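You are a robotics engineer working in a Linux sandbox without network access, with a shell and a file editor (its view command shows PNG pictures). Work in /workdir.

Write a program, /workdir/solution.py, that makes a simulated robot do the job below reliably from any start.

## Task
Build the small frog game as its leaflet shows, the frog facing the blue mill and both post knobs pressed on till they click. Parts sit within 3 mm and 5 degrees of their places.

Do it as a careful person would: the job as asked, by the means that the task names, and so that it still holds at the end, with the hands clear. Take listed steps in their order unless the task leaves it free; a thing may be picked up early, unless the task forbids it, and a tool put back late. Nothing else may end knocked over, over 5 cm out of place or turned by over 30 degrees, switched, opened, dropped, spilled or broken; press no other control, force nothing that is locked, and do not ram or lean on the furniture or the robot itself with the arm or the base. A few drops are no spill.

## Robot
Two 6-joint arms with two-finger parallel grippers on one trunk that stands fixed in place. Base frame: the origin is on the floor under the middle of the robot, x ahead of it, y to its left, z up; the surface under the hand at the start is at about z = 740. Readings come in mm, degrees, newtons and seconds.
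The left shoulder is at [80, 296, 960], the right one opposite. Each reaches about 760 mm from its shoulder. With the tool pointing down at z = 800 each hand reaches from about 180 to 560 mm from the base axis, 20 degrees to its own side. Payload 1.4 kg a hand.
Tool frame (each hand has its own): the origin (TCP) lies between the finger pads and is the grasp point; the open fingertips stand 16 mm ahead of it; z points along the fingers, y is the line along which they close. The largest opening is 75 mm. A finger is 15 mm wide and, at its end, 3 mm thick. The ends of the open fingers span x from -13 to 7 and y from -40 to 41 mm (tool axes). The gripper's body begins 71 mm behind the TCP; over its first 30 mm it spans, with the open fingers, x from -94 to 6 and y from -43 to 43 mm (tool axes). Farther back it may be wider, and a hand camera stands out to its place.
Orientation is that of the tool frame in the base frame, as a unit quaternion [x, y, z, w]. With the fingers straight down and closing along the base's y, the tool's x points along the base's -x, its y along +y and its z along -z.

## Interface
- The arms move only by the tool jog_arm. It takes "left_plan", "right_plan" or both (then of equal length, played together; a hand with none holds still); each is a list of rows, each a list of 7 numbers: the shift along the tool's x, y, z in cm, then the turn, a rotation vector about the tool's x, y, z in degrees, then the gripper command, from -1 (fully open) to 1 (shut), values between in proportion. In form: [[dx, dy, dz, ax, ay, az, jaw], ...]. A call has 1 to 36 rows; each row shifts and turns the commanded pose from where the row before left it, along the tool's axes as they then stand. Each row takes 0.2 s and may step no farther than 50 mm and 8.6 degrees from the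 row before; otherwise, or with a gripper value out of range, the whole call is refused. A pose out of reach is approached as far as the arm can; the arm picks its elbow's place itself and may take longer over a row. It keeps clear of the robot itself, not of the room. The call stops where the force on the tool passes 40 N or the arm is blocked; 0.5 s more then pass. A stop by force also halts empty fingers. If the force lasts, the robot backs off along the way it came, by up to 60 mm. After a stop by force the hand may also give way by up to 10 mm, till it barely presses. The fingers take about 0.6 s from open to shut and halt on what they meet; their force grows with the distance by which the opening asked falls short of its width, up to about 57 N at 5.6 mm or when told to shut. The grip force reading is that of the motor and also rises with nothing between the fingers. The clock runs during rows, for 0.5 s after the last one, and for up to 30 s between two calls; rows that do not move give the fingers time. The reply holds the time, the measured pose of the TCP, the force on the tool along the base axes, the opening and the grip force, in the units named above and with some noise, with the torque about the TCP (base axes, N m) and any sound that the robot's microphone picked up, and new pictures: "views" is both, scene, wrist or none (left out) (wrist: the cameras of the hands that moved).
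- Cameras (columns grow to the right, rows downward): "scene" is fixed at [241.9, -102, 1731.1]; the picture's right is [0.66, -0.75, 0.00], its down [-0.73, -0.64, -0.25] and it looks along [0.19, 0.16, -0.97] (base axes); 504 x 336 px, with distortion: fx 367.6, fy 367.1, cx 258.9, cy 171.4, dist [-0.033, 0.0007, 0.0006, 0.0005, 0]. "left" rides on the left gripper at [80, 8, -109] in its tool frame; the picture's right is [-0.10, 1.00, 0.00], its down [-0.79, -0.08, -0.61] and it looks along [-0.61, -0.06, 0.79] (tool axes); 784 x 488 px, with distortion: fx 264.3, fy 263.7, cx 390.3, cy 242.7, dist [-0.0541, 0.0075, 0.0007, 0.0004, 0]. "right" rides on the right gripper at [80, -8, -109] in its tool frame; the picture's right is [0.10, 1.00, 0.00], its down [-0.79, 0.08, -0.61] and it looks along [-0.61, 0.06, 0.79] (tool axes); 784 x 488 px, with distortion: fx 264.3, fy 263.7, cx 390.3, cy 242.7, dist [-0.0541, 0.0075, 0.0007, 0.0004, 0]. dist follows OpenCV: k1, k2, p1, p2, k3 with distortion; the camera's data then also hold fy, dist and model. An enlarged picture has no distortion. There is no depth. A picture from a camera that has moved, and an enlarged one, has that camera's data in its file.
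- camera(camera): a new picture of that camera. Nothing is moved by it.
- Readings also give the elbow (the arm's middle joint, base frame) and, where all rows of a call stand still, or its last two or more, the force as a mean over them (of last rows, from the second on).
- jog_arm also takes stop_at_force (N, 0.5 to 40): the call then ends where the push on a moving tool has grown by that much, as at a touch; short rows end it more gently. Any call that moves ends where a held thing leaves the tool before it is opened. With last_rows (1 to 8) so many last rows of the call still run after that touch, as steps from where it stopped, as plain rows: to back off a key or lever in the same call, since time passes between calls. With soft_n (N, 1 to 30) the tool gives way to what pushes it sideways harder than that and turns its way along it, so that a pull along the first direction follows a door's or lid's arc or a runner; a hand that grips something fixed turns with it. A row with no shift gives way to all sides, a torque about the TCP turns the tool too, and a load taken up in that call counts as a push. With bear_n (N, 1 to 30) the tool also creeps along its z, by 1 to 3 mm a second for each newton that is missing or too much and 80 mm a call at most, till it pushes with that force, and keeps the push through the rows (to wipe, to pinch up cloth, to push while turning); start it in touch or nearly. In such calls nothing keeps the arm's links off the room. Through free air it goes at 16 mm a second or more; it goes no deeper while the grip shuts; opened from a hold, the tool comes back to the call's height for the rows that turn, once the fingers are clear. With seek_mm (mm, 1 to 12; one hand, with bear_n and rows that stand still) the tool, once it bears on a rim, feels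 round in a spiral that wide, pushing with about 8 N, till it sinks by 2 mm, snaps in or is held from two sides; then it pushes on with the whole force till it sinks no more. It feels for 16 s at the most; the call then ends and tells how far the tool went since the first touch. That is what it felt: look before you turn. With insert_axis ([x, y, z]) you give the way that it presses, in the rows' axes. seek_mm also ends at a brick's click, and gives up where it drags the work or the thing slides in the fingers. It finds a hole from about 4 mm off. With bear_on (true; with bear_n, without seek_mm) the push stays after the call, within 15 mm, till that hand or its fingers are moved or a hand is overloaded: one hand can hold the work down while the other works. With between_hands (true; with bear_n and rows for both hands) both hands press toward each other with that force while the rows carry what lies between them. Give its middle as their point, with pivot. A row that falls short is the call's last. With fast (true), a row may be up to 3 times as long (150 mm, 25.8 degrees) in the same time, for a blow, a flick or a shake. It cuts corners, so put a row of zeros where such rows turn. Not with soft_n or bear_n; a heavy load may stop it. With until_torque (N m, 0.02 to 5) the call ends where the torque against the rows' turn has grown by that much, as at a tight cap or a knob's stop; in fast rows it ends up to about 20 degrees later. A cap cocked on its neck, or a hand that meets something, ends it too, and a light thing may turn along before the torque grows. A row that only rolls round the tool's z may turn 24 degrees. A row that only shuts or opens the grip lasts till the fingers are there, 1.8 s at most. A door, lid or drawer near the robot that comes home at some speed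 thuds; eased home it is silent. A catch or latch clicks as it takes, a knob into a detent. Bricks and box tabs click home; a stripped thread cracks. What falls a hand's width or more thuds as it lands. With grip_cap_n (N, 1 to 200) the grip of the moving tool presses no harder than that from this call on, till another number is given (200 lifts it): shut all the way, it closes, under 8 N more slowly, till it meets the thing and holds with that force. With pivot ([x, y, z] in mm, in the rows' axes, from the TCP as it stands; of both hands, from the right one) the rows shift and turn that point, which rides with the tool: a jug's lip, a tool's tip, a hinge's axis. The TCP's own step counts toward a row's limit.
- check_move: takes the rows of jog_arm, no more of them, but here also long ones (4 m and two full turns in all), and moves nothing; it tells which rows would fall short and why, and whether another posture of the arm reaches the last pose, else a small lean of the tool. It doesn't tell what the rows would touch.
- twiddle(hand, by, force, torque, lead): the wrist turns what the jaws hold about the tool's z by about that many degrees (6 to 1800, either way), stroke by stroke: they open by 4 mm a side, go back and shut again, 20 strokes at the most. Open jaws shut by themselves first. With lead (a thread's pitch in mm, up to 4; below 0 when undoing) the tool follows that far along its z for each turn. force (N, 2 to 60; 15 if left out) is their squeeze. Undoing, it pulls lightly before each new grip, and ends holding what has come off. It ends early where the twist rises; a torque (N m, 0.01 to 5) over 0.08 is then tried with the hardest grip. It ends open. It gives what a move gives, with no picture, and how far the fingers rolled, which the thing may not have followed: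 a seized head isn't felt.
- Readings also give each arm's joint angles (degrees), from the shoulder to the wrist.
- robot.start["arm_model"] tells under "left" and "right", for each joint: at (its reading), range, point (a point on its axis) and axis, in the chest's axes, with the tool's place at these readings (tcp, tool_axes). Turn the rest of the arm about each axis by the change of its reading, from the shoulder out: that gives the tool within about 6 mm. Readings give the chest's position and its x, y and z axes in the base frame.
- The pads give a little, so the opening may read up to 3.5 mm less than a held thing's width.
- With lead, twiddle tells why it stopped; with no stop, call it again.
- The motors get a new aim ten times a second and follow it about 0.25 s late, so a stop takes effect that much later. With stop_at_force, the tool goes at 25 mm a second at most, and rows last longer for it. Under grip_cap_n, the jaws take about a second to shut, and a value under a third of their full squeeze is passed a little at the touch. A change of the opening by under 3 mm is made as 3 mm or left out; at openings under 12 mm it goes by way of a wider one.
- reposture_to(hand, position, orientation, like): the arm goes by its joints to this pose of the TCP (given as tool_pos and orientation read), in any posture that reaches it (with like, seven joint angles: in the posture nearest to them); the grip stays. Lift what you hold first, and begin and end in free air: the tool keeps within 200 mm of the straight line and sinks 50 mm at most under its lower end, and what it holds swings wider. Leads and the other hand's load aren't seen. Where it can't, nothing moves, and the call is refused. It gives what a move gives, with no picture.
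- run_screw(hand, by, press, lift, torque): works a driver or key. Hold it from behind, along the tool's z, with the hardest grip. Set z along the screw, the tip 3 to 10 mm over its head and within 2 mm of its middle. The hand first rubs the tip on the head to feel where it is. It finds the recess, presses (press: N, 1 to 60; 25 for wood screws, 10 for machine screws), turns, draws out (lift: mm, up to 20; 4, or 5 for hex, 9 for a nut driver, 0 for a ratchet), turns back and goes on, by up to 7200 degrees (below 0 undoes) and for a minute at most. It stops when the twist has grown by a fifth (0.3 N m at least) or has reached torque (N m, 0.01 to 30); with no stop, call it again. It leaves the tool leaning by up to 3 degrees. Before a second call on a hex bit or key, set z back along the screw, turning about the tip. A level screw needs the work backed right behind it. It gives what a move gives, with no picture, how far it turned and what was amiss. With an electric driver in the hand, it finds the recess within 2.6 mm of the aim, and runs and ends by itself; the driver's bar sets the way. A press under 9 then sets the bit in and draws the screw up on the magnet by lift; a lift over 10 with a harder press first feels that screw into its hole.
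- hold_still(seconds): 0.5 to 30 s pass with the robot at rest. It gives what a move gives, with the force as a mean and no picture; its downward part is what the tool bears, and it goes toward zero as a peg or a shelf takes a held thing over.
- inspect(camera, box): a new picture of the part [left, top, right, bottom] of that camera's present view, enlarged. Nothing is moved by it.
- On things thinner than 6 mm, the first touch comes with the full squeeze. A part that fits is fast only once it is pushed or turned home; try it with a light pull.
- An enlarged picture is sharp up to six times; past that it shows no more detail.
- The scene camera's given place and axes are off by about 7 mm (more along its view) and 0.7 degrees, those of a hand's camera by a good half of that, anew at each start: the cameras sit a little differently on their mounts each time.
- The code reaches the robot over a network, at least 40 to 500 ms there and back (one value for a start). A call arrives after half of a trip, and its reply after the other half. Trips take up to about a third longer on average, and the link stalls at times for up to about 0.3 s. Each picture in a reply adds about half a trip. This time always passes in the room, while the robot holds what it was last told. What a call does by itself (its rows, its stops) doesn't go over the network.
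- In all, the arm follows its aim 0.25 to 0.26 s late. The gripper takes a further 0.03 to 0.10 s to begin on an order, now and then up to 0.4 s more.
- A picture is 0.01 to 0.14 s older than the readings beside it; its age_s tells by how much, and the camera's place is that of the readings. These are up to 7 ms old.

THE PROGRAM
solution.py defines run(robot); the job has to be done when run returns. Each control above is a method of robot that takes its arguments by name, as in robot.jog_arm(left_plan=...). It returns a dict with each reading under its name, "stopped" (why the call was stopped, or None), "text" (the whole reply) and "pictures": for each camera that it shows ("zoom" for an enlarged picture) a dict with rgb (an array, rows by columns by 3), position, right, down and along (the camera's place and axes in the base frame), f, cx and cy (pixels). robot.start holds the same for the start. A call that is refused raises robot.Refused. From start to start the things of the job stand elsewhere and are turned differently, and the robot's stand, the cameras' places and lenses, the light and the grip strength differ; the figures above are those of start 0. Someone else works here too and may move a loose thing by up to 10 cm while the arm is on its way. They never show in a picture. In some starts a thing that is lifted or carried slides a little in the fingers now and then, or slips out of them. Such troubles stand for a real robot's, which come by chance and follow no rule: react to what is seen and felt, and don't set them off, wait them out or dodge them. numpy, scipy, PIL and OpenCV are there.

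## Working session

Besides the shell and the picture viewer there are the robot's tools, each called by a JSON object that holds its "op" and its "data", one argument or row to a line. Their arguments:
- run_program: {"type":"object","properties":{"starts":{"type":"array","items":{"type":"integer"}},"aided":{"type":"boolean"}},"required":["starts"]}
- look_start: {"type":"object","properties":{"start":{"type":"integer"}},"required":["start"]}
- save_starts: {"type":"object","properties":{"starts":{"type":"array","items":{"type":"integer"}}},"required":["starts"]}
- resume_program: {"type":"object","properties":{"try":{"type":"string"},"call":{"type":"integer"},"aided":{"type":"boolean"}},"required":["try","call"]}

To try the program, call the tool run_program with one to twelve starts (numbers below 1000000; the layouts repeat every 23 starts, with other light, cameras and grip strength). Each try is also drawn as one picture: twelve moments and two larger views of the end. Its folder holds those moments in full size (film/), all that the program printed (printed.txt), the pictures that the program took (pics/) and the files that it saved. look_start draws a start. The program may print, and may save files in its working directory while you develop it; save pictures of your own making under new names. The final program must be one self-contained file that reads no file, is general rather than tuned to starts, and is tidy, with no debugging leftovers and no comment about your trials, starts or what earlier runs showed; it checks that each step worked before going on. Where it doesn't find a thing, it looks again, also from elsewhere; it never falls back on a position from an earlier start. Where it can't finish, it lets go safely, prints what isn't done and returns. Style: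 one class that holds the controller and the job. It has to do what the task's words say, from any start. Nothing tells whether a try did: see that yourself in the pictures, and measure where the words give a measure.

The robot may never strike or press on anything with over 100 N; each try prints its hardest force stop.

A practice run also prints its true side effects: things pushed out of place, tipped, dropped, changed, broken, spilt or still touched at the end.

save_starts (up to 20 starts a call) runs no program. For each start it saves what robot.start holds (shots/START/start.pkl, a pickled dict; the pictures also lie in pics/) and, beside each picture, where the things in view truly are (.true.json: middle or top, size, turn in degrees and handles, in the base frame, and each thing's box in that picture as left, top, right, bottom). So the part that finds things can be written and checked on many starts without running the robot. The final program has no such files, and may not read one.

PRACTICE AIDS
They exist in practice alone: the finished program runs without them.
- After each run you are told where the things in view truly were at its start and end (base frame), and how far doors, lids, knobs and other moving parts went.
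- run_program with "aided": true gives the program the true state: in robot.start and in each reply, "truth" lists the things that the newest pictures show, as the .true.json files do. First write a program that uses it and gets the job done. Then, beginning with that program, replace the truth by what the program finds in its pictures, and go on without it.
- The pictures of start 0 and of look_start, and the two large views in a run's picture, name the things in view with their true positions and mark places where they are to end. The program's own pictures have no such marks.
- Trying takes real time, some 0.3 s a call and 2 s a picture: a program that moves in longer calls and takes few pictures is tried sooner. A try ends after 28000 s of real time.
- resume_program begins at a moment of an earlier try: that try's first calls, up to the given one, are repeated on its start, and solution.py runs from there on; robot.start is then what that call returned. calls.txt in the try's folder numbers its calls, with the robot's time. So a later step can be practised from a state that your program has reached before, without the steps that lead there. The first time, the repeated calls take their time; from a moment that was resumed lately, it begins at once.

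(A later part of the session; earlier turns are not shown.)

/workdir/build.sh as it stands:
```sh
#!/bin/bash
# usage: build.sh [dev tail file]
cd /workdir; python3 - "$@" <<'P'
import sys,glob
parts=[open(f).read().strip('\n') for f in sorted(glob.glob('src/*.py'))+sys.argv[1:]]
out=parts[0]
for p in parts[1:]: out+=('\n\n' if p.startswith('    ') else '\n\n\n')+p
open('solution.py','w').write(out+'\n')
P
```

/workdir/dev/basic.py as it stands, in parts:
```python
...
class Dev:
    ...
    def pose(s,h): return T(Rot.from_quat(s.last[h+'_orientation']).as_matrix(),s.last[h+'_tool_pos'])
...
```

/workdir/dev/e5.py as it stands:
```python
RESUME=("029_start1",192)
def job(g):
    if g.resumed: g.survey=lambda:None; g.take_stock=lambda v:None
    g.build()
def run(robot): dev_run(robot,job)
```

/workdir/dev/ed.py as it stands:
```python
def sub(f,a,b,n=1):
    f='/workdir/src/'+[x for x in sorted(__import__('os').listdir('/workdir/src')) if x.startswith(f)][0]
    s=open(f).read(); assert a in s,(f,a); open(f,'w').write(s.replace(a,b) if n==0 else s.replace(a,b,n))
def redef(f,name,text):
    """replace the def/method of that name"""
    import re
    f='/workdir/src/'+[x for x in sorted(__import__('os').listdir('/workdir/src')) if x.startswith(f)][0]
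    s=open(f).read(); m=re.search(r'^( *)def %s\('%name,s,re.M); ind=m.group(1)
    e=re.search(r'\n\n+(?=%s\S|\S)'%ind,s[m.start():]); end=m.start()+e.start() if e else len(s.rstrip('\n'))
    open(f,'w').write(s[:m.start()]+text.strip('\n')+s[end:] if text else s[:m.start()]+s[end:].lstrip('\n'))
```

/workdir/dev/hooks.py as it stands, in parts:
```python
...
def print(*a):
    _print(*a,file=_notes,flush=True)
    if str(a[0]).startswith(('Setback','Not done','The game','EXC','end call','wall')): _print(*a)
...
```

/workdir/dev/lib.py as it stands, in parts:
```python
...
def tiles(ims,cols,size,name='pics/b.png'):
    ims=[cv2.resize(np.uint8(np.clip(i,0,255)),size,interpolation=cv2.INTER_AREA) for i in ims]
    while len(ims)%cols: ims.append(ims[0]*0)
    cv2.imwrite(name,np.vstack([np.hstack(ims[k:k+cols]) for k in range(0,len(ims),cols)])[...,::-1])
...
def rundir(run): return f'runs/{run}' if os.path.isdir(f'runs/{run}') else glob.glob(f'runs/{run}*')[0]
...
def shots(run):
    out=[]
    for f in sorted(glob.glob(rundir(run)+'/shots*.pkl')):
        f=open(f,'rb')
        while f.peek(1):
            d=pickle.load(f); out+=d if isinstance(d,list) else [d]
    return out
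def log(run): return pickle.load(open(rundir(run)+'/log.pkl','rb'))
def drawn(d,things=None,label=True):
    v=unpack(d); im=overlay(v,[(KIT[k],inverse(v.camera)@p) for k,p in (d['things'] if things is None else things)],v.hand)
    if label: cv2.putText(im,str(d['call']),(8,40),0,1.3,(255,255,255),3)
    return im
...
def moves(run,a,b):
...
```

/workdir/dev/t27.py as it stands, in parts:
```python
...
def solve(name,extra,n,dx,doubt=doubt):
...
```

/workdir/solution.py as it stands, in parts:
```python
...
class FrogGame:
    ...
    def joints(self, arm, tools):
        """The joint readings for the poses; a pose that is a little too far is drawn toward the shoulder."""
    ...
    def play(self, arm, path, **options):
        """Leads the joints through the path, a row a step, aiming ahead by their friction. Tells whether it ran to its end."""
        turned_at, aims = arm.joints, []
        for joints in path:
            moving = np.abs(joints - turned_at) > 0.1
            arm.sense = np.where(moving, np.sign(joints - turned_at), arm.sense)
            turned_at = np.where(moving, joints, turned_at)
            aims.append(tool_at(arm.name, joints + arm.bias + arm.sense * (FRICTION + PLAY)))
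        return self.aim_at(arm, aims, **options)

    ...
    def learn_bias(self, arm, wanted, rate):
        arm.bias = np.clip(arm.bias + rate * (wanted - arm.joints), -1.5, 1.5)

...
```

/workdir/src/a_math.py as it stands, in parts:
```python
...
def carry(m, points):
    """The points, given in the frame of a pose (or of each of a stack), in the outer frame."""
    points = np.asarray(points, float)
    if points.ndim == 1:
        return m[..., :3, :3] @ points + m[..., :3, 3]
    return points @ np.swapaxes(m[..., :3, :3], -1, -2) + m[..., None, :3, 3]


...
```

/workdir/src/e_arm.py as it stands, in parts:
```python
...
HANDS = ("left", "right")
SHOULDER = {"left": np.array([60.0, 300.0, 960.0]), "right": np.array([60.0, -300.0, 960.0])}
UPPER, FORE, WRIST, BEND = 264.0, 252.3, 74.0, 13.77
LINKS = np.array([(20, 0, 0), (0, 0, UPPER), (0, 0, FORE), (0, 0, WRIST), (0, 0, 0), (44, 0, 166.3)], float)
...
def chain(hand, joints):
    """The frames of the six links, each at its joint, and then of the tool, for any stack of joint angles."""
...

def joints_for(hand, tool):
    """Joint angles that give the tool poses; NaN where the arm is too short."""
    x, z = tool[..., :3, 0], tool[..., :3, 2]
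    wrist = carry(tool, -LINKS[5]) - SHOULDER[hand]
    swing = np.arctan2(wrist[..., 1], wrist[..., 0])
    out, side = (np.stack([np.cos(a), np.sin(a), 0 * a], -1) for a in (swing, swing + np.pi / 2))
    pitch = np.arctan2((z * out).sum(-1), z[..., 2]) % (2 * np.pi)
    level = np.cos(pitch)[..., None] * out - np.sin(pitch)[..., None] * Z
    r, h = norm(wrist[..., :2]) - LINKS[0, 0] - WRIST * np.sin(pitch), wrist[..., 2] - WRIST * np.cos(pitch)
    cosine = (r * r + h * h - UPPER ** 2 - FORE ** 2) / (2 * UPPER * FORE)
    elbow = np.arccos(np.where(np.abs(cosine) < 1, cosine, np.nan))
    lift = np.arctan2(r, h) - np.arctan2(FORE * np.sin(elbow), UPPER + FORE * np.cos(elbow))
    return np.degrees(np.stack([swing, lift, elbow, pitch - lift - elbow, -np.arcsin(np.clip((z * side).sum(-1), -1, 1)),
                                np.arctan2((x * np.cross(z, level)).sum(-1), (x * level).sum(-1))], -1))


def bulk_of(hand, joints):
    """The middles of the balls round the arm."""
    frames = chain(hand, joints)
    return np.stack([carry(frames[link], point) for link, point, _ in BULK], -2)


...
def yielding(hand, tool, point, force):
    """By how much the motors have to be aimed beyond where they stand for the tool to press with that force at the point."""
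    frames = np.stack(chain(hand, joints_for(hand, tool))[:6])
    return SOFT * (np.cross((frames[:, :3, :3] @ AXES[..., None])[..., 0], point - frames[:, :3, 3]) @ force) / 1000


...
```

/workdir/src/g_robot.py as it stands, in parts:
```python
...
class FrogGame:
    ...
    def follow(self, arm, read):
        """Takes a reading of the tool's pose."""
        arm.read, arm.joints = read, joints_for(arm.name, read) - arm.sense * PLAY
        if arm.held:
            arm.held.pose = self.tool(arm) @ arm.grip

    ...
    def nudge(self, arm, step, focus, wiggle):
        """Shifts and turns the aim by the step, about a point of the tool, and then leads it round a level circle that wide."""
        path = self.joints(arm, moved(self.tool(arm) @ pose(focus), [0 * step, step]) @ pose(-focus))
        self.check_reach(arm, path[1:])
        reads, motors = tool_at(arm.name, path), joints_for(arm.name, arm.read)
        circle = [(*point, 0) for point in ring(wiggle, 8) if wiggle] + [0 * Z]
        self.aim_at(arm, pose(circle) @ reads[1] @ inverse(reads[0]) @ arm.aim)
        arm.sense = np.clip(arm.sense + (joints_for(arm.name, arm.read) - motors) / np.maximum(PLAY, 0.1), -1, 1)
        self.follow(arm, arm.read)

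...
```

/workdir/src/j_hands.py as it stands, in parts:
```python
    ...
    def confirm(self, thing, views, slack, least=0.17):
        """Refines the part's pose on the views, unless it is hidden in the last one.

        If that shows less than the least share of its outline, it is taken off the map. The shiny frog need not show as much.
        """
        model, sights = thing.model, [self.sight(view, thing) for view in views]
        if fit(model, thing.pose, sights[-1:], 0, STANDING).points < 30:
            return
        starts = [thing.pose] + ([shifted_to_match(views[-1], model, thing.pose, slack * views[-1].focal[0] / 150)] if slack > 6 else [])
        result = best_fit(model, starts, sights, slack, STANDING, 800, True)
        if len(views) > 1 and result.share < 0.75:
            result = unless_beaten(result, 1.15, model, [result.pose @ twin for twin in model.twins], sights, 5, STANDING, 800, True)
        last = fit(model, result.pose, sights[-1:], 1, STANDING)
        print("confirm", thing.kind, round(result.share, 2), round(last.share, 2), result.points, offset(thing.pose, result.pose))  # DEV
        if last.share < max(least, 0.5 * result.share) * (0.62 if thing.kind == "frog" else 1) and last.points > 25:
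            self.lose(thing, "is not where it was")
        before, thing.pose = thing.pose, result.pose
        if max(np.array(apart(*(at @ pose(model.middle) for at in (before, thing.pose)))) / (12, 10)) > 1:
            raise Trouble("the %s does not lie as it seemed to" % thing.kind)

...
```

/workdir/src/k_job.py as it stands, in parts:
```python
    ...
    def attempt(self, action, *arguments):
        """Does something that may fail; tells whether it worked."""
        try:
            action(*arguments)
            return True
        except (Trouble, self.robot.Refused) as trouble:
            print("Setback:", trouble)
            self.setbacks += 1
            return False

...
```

```bash
cd /workdir && export OMP_NUM_THREADS=1 && python3 - <<'E'
exec(open('/workdir/dev/ed.py').read())
sub('e','''def joints_for(hand, tool):
    """Joint angles that give the tool poses; NaN where the arm is too short."""''','''def joints_for(hand, tool, reached=False):
    """Joint angles that give the tool poses; NaN where the arm is too short, unless it is known to have reached them."""''')
sub('e','''np.where(np.abs(cosine) < 1, cosine, np.nan))''','''np.where(np.abs(cosine) < 0.999, cosine, 0.999 if reached else np.nan))''')
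sub('e','''chain(hand, joints_for(hand, tool))[:6]''','''chain(hand, joints_for(hand, tool, True))[:6]''')
sub('g','''joints_for(arm.name, read) - arm.sense''','''joints_for(arm.name, read, True) - arm.sense''')
sub('g','''joints_for(arm.name, arm.read)''','''joints_for(arm.name, arm.read, True)''',0)
sub('j','''        if len(views) > 1 and result.share < 0.75:''','''        if len(views) > 1 and result.share < 0.75 and not (thing.kind == "sun" and thing.pose[2, 2] > 0.95):''')
sub('k','''except (Trouble, self.robot.Refused) as trouble:''','''except (Trouble, self.robot.Refused, ValueError) as trouble:''')
E
grep -n -A12 "def attempt" dev/hooks.py; grep -B4 -A1 "not where" runs/042_start133/notes.txt runs/042_start118/notes.txt runs/042_start126/notes.txt -h | cut -c1-150; grep -A45 -m1 "PICK back board" runs/042_start133/notes.txt | cut -c1-150 | grep -v "wiggle [47] "
```

```text
48:    def attempt(s,*a):
49-        ok=FrogGame.attempt(s,*a)
50-        if not ok: print('   (call %d)'%len(s.robot.log))
51-        return ok
52-    def take_stock(s,views):
53-        print('survey',len(views),len(s.sightings),round(s.misfit),s.base_moves,s.reply['clock']); FrogGame.take_stock(s,views); print('stock',' '.join(t.kind+describe(t.pose@pose(t.model.middle)) for t in s.things),'missing',s.missing()); s.save()
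54-def dev_run(robot,job):
55-    L=Logged(robot); resume='arm_model' not in robot.start or 'scene' not in robot.start.get('pictures',{})
56-    if resume: L.start=pickle.load(open('/workdir/runs/%s/log.pkl'%RESUME[0],'rb'))[0]; L.log=[('',{},{},None)]*RESUME[1]
57-    g=L.g=Dev(L); g.resumed=resume
58-    if resume: g.load('/workdir/runs/%s/state_%03d.pkl'%RESUME); g.resumed=True
59-    try: job(g)
60-    except Exception as e: print("EXC",repr(e),[(f.name,f.lineno) for f in traceback.extract_tb(e.__traceback__)][2:])
down 0.5 0.3 [-0.2, -0.2, 3.4]
down -2.0 -0.0 [-1.2, -1.5, 2.2]
  lean [ 0.1 -0. ]
confirm bridge 0.43 0.42 554 [-0.  -1.1  0.2 -0.2  0.1  0. ]
Setback: the bridge is not where it was
   (call 206)
--
down -4.5 -2.6 [-0.7, 0.4, 1.3]
down -7.0 -3.2 [0.9, 3.0, 1.6]
  lean [ 0.4 -0.4]
confirm bridge 0.06 0.06 572 [ 1.6 -3.5  1.1 -0.  -0.5 -1. ]
Setback: the bridge is not where it was
   (call 275)
--
down 0.5 1.7 [-3.2, -1.2, 3.0]
down -2.0 1.7 [-4.4, -1.5, 3.1]
  lean [-0.5 -0. ]
confirm sun 0.09 0.1 350 [ 3.7 -0.3  3.5 -1.1 -0.3  2. ]
Setback: the sun is not where it was
   (call 643)
--
down 0.5 0.6 [-1.1, -0.3, 2.2]
down -2.0 0.4 [2.0, 3.4, 4.2]
  lean [-0.1 -0.2]
confirm bridge 0.08 0.08 505 [-4.  -2.9 -4.6 -1.9  1.6  0.4]
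Setback: the bridge is not where it was
   (call 222)
--
down 0.5 1.4 [-3.3, -0.5, 0.7]
down -2.0 0.5 [-1.0, -0.7, 4.2]
  lean [0.2 0.1]
confirm sun 0.12 0.15 368 [-3.8 -0.8 -6.5 -0.8  1.9  0.1]
Setback: the sun is not where it was
   (call 692)
== call 655 t=1242 cpu=417 PICK back board left w8 d9 sq1 c5.9 tilt 56 from (531 268 749 y-163 t0) to 0
confirm back board 0.98 0.97 161 [ 1.1  1.9  0.5  0.2 -0.1 -0.6]
confirm back board 0.79 0.68 371 [-0.8 -0.7 -0.9 -0.5  1.3 -0.1]
gripped back board 8.0 7.0 1.0
  unslot 1.5 0.2 5 6
  in hand 0.87 194 [-0.5  0.7 -1.8 -0.5 -1.   0.2] 1
  -- put, call 666
  in hand 0.97 192 [ 0.1 -0.  -0.7  0.2 -0.2 -0.1] 1
watch 0.58 [ 381.5  -32.8 1103.3]
  in hand 0.77 443 [ 2.7 -0.5 -0.5 -0.3 -1.   0.3] 2
hover back board [-1.2  0.2 90.2 -0.6  0.2 -0.3] 1.68
  in hand 0.78 442 [-0.3 -0.   0.3 -0.1 -0.1  0. ] 2
hover back board [-11.3   3.6  88.1   0.8   1.9  -0.1] 12.02
  in hand 0.82 443 [-0.4  0.   0.4  0.  -0.   0. ] 2
hover back board [-7.8  2.6 87.3  0.   1.7 -0. ] 8.21
  in hand 0.8 446 [ 0.1 -0.1 -0.6 -0.  -0.4  0. ] 2
hover back board [-5.5  0.6 86.4  0.3  1.1 -0.1] 5.74
  in hand 0.8 449 [ 0.4 -0.1  0.2 -0.1 -0.4  0. ] 2
hover back board [-8.8  4.6 86.8  0.3  1.9  0.1] 10.07
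  in hand 0.77 445 [ 0.4  0.1  0.4 -0.   0.3 -0. ] 2
hover back board [-1.4  3.9 88.2  0.5  0.5  0.4] 4.43
  in hand 0.8 455 [-1.   0.   0.   0.1  0.1  0. ] 2
hover back board [-12.1   3.2  85.6   0.9   1.8  -0.1] 12.69
  in hand 0.79 448 [ 0.2 -0.1 -0.4 -0.  -0.4  0.1] 2
hover back board [-3.9  0.7 89.5  0.3  1.2 -0. ] 3.98
  in hand 0.79 450 [ 0.3 -0.   0.   0.  -0.5 -0. ] 2
hover back board [-5.3  2.8 88.3  0.4  1.4  0.3] 6.49
  in hand 0.81 451 [-1.2  0.2  0.8  0.1  0.2 -0.1] 2
hover back board [-5.6 -0.2 86.2  0.1  1.  -0.2] 5.97
Setback: the back board does not go into its place
   (call 734)
  -- put, call 735
  in hand 0.95 191 [-1.8  0.5 -0.2  0.3  0.5 -0.3] 1
watch 0.59 [ 381.5  -32.8 1103.3]
  in hand 0.79 436 [ 2.7 -0.6 -0.3 -0.3 -1.   0.3] 2
hover back board [-4.4  4.1 92.1 -0.1  0.2  0.3] 6.37
  in hand 0.8 445 [-0.1 -0.   0.4 -0.  -0.2  0. ] 2
hover back board [-7.2  3.7 88.   0.3  1.4 -0.2] 8.32
  in hand 0.79 445 [-0.5 -0.1 -0.1 -0.   0.1  0.1] 2
hover back board [-4.3  1.1 86.6  0.6  1.  -0.4] 4.97
entered [-1.3  0.7 77.5  0.1 -0.2  0.2] [2.6, -0.3, -0.5]
lowered [-1.7  0.1  4.2  0.1  0.3 -0.2] [-2.6, 2.9, 3.9]
  wiggle 6 [-2.3 -2.5  4.4 -0.7  0.4 -0.6] [4.6, -0.4, 5.1] False
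  wiggle 8 [-2.5 -3.8  3.7 -1.2  0.3 -0.8] [5.0, 1.3, 5.8] False
  wiggle 8 [-2.  -3.5  4.  -1.   0.5 -0.6] [2.3, 0.9, 7.4] False
```

```bash
cd /workdir && export OMP_NUM_THREADS=1 && python3 - <<'E'
exec(open('dev/lib.py').read())
import re
for r in ('038','039','040','041','042'):
    out=[]
    for f in sorted(glob.glob(f'runs/{r}*/notes.txt')):
        L=open(f).read().split('\n')
        for i,l in enumerate(L):
            if l.startswith('confirm') and (L[i-1].startswith('down') or L[i-1].startswith('  lean')): out.append((l.split()[1],float(re.findall(r'\d\.\d+',l)[1]),f[14:-10]))
    print(r,len(out),[o for o in out if o[1]<0.3])
moves('042_start133',668,690)
ims=[]
for run,c,kind in (('042_start133',275,'bridge'),('042_start133',643,'sun'),('042_start118',222,'bridge'),('042_start126',692,'sun')):
    S=[d for d in shots(run) if d['call']<=c]
    print([l for l in open(rundir(run)+'/notes.txt') if l.startswith('== call') and int(l.split()[2])<c][-1].strip())
    ims+=[drawn(S[-2]),drawn(S[-1])]
tiles(ims,4,(490,305))
E
```

```text
038 27 [('bridge', 0.2, '18'), ('bridge', 0.1, '18'), ('bridge', 0.2, '18'), ('bridge', 0.2, '18'), ('sun', 0.1, '18'), ('knob', 0.1, '19'), ('knob', 0.1, '19'), ('bridge', 0.2, '3'), ('frog', 0.2, '6')]
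039 27 [('sun', 0.05, '66'), ('bridge', 0.27, '68'), ('bridge', 0.25, '68'), ('bridge', 0.13, '68')]
040 22 [('side', 0.01, '91')]
041 24 [('back', 0.24, '102'), ('sun', 0.13, '103'), ('side', 0.13, '95')]
042 27 [('bridge', 0.08, '118'), ('sun', 0.15, '126'), ('bridge', 0.06, '133'), ('sun', 0.1, '133')]
669 l 5 [-18.27  57.71  19.87  78.87  51.64  57.46] d [-1.35 11.78 -2.93 -9.29  0.34 -1.57] aim- [ 0.83  1.81 -2.59  0.53  0.25  0.16] [-5.5, 1.0, -2.3] 
670 r 12 [ 21.42  22.76  63.77  85.52 -14.77  93.36] d [ 33.01  34.88 -36.24   5.64 -14.75  92.72] aim- [ 0.17  0.52 -0.19  0.05 -0.11  0.28] [2.9, -0.2, 0.3] 
673 l 5 [-18.8   57.18  20.47  78.54  50.74  57.14] d [-0.52 -0.54  0.6  -0.33 -0.89 -0.33] aim- [ 0.46  1.18 -4.15  1.52 -0.3   0.05] [7.4, -1.8, 0.9] 
674 l 5 [-18.83  57.76  20.01  79.82  51.08  57.07] d [-0.04  0.58 -0.45  1.28  0.34 -0.07] aim- [ 0.49  1.18 -3.75  1.48 -0.63  0.15] [5.4, -1.6, 0.3] 
675 l 6 [-18.9   58.02  19.23  80.58  50.79  57.46] d [-0.07  0.26 -0.78  0.76 -0.29  0.39] aim- [ 0.57  0.99 -2.96  1.2  -0.52  0.37] [9.8, -1.9, 1.9] 
676 l 6 [-18.8   57.12  20.66  79.93  50.45  56.96] d [ 0.11 -0.9   1.43 -0.65 -0.34 -0.5 ] aim- [ 0.51  1.89 -4.39  1.86 -0.19  0.2 ] [3.8, -1.2, 0.6] 
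677 l 2 [-18.9   58.01  18.95  81.74  50.71  57.55] d [-0.1   0.89 -1.71  1.82  0.26  0.6 ] aim- [ 0.59  2.59 -4.86  1.63  0.4   0.28] [-9.2, 3.1, -3.1] 
680 l 6 [-18.83  58.73  17.33  82.5   51.19  57.53] d [ 0.07  0.72 -1.62  0.75  0.49 -0.03] aim- [ 0.53  1.03 -2.65  0.49 -0.17 -0.03] [3.0, -0.6, 0.7] 
681 l 6 [-18.94  59.06  17.11  82.16  50.69  57.42] d [-0.11  0.33 -0.22 -0.34 -0.5  -0.1 ] aim- [ 0.64  0.7  -2.43  0.41 -0.6  -0.02] [-2.1, 0.2, 0.1] 
682 l 6 [-18.56  58.53  18.12  81.38  50.48  57.54] d [ 0.39 -0.52  1.01 -0.78 -0.21  0.11] aim- [ 1.01  1.13 -3.44  0.97 -0.41 -0.16] [3.7, -0.9, 1.4] 
683 l 6 [-18.27  58.63  17.94  81.63  51.25  57.44] d [ 0.28  0.1  -0.18  0.24  0.77 -0.1 ] aim- [ 0.74  1.13 -3.27  0.98 -0.38 -0.15] [9.2, -2.8, 2.0] 
686 l 6 [-18.82  58.91  17.03  82.48  50.22  57.16] d [-0.54  0.28 -0.92  0.85 -1.02 -0.28] aim- [ 0.47  1.19 -3.06  0.73 -0.41  0.26] [5.7, -0.6, 2.1] 
687 l 6 [-18.85  59.39  16.17  82.71  50.49  57.72] d [-0.03  0.48 -0.86  0.22  0.27  0.55] aim- [ 0.51  0.71 -2.21  0.4   0.22  0.49] [4.6, -1.8, -0.1] 
688 l 6 [-18.89  59.42  15.72  83.06  50.85  57.65] d [-0.04  0.04 -0.45  0.36  0.36 -0.06] aim- [ 0.57  0.59 -1.75 -0.2  -0.03 -0.05] [3.3, -0.6, 0.6] 
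689 l 5 [-18.86  58.6   18.15  80.74  50.45  57.16] d [ 0.03 -0.82  2.43 -2.33 -0.4  -0.49] aim- [ 0.59  1.31 -4.19  1.67 -0.41  0.38] [6.7, -1.5, -0.2] 
== call 245 t=507 cpu=211 PICK bridge right w46 d12 sq1 c11.2 tilt 35 from (432 -199 747 y30 t91) to (436 196 740 y111 t0)
== call 611 t=1153 cpu=388 PICK sun left w40 d9 sq1 c11.4 tilt 62 from (699 -11 740 y-154 t0) to (504 332 740 y-168 t0)
== call 194 t=438 cpu=181 PICK bridge right w46 d4 sq1 c9.2 tilt 24 from (589 -269 740 y-83 t0) to (348 -24 740 y-96 t0)
== call 663 t=1346 cpu=455 PICK sun right w53 d12 sq1 c50.2 tilt 19 from (587 -112 753 y7 t92) to (416 -237 753 y-65 t92)
```

View /workdir/pics/b.png

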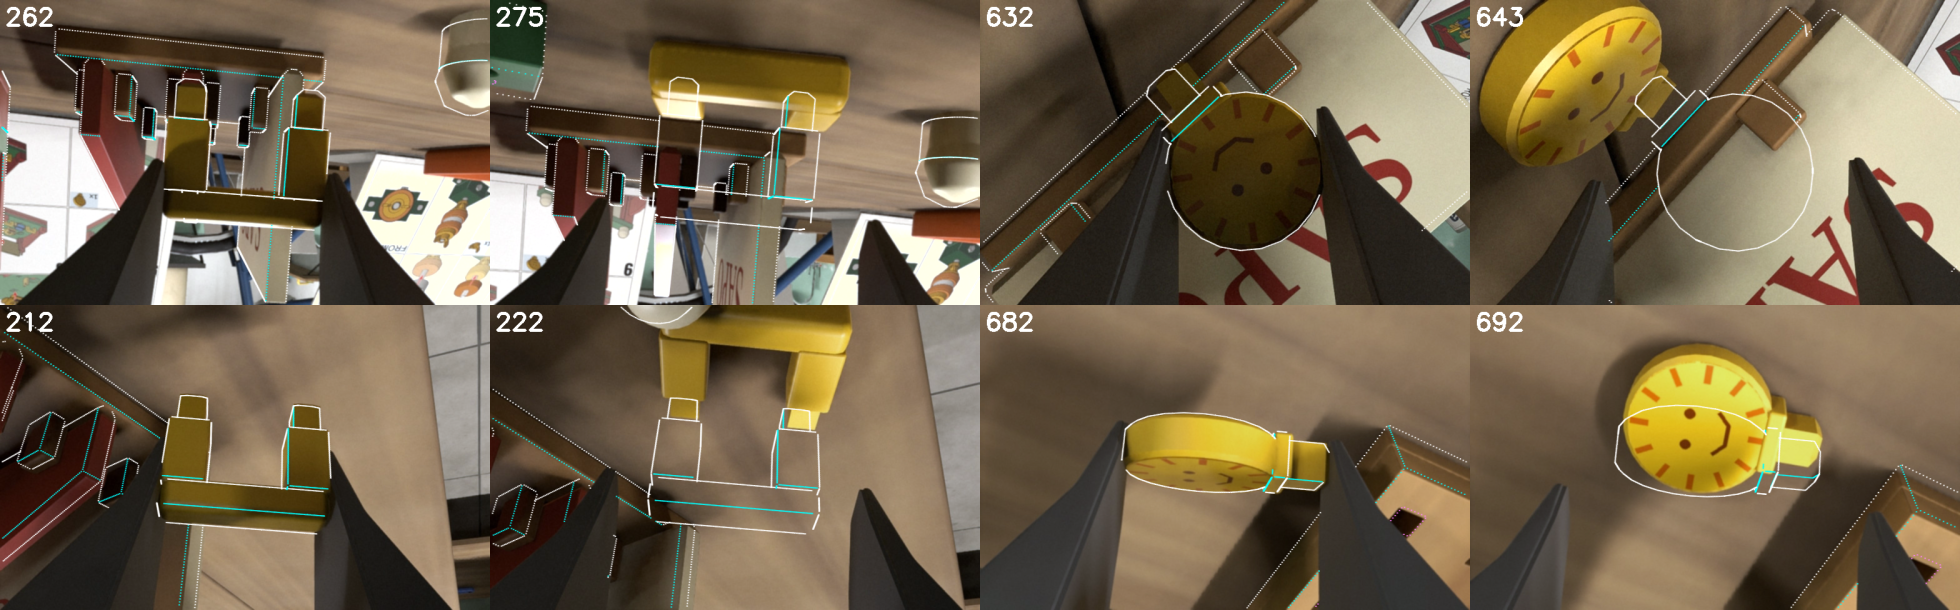

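```bash
cd /workdir && export OMP_NUM_THREADS=1 && sed -n 1,36p src/e_arm.py && cat > dev/t83.py <<'E'
exec(open('dev/lib.py').read())
for run in sys.argv[1:]:
    st,L=log(run)
    for h in HANDS:
        R=[]
        for n,k,o,aim in L:
            rows=k.get(h+'_plan',[])
            if len(rows)>=4 and not o['stopped'] and 'out of reach' not in o['text']:
                rd=pose(o[h+'_tool_pos'],Rotation.from_quat(o[h+'_orientation']).as_matrix()); w=[carry(p,-LINKS[5])-SHOULDER[h] for p in (aim[h],rd)]
                j=[joints_for(h,p,True) for p in (aim[h],rd)]; d=[np.sqrt(UPPER**2+FORE**2+2*UPPER*FORE*np.cos(np.radians(x[2]))) for x in j]
                R.append((j[0][2],d[1]-d[0],j[1][2]-j[0][2]))
        R=np.array(R); out=[]
        for lo,hi in ((0,18),(18,25),(25,35),(35,50),(50,80),(80,130)):
            s=R[(R[:,0]>=lo)&(R[:,0]<hi)]; out.append('%3d %5.1fmm %5.1f'%(len(s),np.median(s[:,1]),np.median(s[:,2])) if len(s) else ' '*17)
        print(run[9:],h[0],' | '.join(out))
E
python3 dev/t83.py 042_start133 042_start136 042_start118 042_start126 042_start127 041_start110 041_start113
```

```text
# ---------------------------------------------------------------- arms

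HANDS = ("left", "right")
SHOULDER = {"left": np.array([60.0, 300.0, 960.0]), "right": np.array([60.0, -300.0, 960.0])}
UPPER, FORE, WRIST, BEND = 264.0, 252.3, 74.0, 13.77
LINKS = np.array([(20, 0, 0), (0, 0, UPPER), (0, 0, FORE), (0, 0, WRIST), (0, 0, 0), (44, 0, 166.3)], float)
AXES = np.array([Z, Y, Y, Y, X, Z])
LOWEST = np.array([-140, -60, 4, BEND - 88, -88, -118])
HIGHEST = np.array([140, 118, 140, BEND + 88, 88, 118])
PLAY = np.array([0.15, 0.04, 0, 0, 0.05, 0.03])       # degrees by which a link trails its motor
GIVE = np.array([0, 0.05, 0.1, 0.3, 0.8, 0.3])        # degrees for each N m
SOFT = np.repeat((0.72, 5.7), 3)                      # degrees by which a motor yields to each N m
WEIGHTS = ((1, (0, 0, 150), 11.8), (2, (0, 0, 140), 8.8), (3, (0, 0, 50), 3.9), (5, (10, 0, 50), 9.8))     # link, where, N
MOST_SLIP = 8.0     # degrees of a joint that an error of the arm's footing can amount to
TRUNK = np.array([(167, 411, 849), (30, 288, 1022)])        # the outer corners of the robot's two blocks
BULK = ((2, 0 * Z, 90), (2, 85 * Z, 90), (2, 170 * Z, 90), (3, 0 * Z, 42), (4, 0 * Z, 42),
        (6, (-44, 0, -90), 77), (6, (70, -8, -109), 27), (6, (70, 8, -109), 27), (6, (-5, 0, -10), 44))


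def chain(hand, joints):
    """The frames of the six links, each at its joint, and then of the tool, for any stack of joint angles."""
    frames, end = [], pose(SHOULDER[hand])
    for axis, link, angle in zip(AXES, LINKS, np.moveaxis(np.radians(joints), -1, 0)):
        cross, angle = np.cross(np.eye(3), axis), np.asarray(angle)[..., None, None]
        frames.append(end @ pose(axes=np.eye(3) + np.sin(angle) * cross + (1 - np.cos(angle)) * cross @ cross))
        end = frames[-1] @ pose(link)
    return frames + [end]


def tool_at(hand, joints):
    return chain(hand, joints)[-1]


def joints_for(hand, tool, reached=False):
    """Joint angles that give the tool poses; NaN where the arm is too short, unless it is known to have reached them."""
    x, z = tool[..., :3, 0], tool[..., :3, 2]
133 l  56  -1.8mm   3.0 |   4  -0.2mm   0.3 |  30  -2.3mm   1.9 |  50  -0.8mm   0.6 |  54  -2.0mm   0.8 |  47   0.8mm  -0.2
133 r   1  -0.2mm   0.8 |   2  -1.2mm   1.4 |  20  -1.6mm   1.3 |  30  -1.1mm   0.8 |  46  -1.1mm   0.5 |  62  -0.8mm   0.2
136 l                   |   2  -0.3mm   0.3 |   5   0.2mm  -0.2 |  10   0.8mm  -0.6 |  26   0.4mm  -0.2 |  41   0.8mm  -0.2
136 r   2   1.7mm  -4.6 |   4  -0.5mm   0.5 |   3  -0.0mm   0.0 |  33   1.3mm  -0.9 |  16   1.6mm  -0.7 |  46   2.0mm  -0.6
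118 l                   |   2  -0.6mm   0.6 |   6   0.1mm  -0.1 |  37   0.8mm  -0.5 |  44   0.9mm  -0.4 |  48   1.3mm  -0.4
118 r                   |   4  -1.1mm   1.2 |  14   0.3mm  -0.3 |  31   0.2mm  -0.2 |  23   0.4mm  -0.2 |  46   1.6mm  -0.5
126 l                   |   1  -0.4mm   0.5 |  14  -0.4mm   0.3 |  44  -0.7mm   0.4 |  30  -0.4mm   0.1 |  33   0.9mm  -0.3
126 r                   |   5  -0.6mm   0.7 |  37   0.4mm  -0.3 |  43  -0.3mm   0.2 |  58  -0.3mm   0.1 |  52   0.7mm  -0.2
127 l                   |   4  -0.2mm   0.3 |  18   0.8mm  -0.7 |  28   0.3mm  -0.2 |   6   0.4mm  -0.2 |  24   0.8mm  -0.2
127 r  22  -1.4mm   2.2 |  14  -0.9mm   1.0 |  14  -0.6mm   0.5 |  41  -0.8mm   0.4 |  36  -0.0mm   0.0 |  62   0.1mm  -0.0
110 l                   |   2  -1.0mm   1.0 |  14  -2.3mm   1.8 |  67  -1.1mm   0.7 |  38  -1.1mm   0.5 |  36  -2.4mm   0.7
110 r                   |   3   0.4mm  -0.4 |   2  -2.1mm   1.6 |  34  -0.7mm   0.5 |  42  -0.6mm   0.3 |  61   0.2mm  -0.1
113 l                   |   4  -3.4mm   3.7 |  41  -0.3mm   0.2 | 104  -0.0mm   0.0 |  48  -0.4mm   0.2 |  41  -0.2mm   0.1
113 r                   |   9   1.4mm  -1.5 |  29   1.0mm  -0.8 |  53   1.8mm  -1.3 |  37   0.5mm  -0.2 |  63   1.5mm  -0.4
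```

```bash
cd /workdir && export OMP_NUM_THREADS=1 && grep -n "bias" src/*.py dev/hooks.py | cut -c1-170; python3 - <<'E'
exec(open('/workdir/dev/ed.py').read())
if 'def stretching' not in open('/workdir/src/e_arm.py').read():
    sub('e','''def bulk_of(hand, joints):''','''def stretching(joints):
    """The joints' turns for six small corrections. The third is one of reach, for which a nearly straight elbow turns far."""
    turns = np.eye(6)
    turns[1:4, 2] = np.array([-0.5, 1, -0.5]) * 0.6 / max(np.sin(np.radians(joints[2] / 2)), 0.14)
    return turns


def bulk_of(hand, joints):''')
    sub('g','''joints + arm.bias + arm.sense''','''joints + stretching(joints) @ arm.bias + arm.sense''')
    sub('g','''np.clip(arm.bias + rate * (wanted - arm.joints), -1.5, 1.5)''','''np.clip(arm.bias + rate * np.linalg.solve(stretching(wanted), wanted - arm.joints), -1.5, 1.5)''')
E
grep -n "reached\|ValueError" src/*.py | cut -c1-140; ./build.sh dev/hooks.py dev/e5.py && python3 -c "import ast;ast.parse(open('solution.py').read())"
```

```text
src/g_robot.py:31:        self.arms = {hand: Record(name=hand, errors=np.zeros(18), bias=np.zeros(6), sense=np.zeros(6), adrift=True,
src/g_robot.py:82:            aims.append(tool_at(arm.name, joints + arm.bias + arm.sense * (FRICTION + PLAY)))
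src/g_robot.py:119:    def learn_bias(self, arm, wanted, rate):
src/g_robot.py:120:        arm.bias = np.clip(arm.bias + rate * (wanted - arm.joints), -1.5, 1.5)
src/g_robot.py:210:        self.learn_bias(arm, goal, 0.25)
src/g_robot.py:235:            self.learn_bias(arm, self.joints(arm, goal), 0.6)
src/e_arm.py:34:def joints_for(hand, tool, reached=False):
src/e_arm.py:35:    """Joint angles that give the tool poses; NaN where the arm is too short, unless it is known to have reached them."""
src/e_arm.py:44:    elbow = np.arccos(np.where(np.abs(cosine) < 0.999, cosine, 0.999 if reached else np.nan))
src/k_job.py:74:        except (Trouble, self.robot.Refused, ValueError) as trouble:
```

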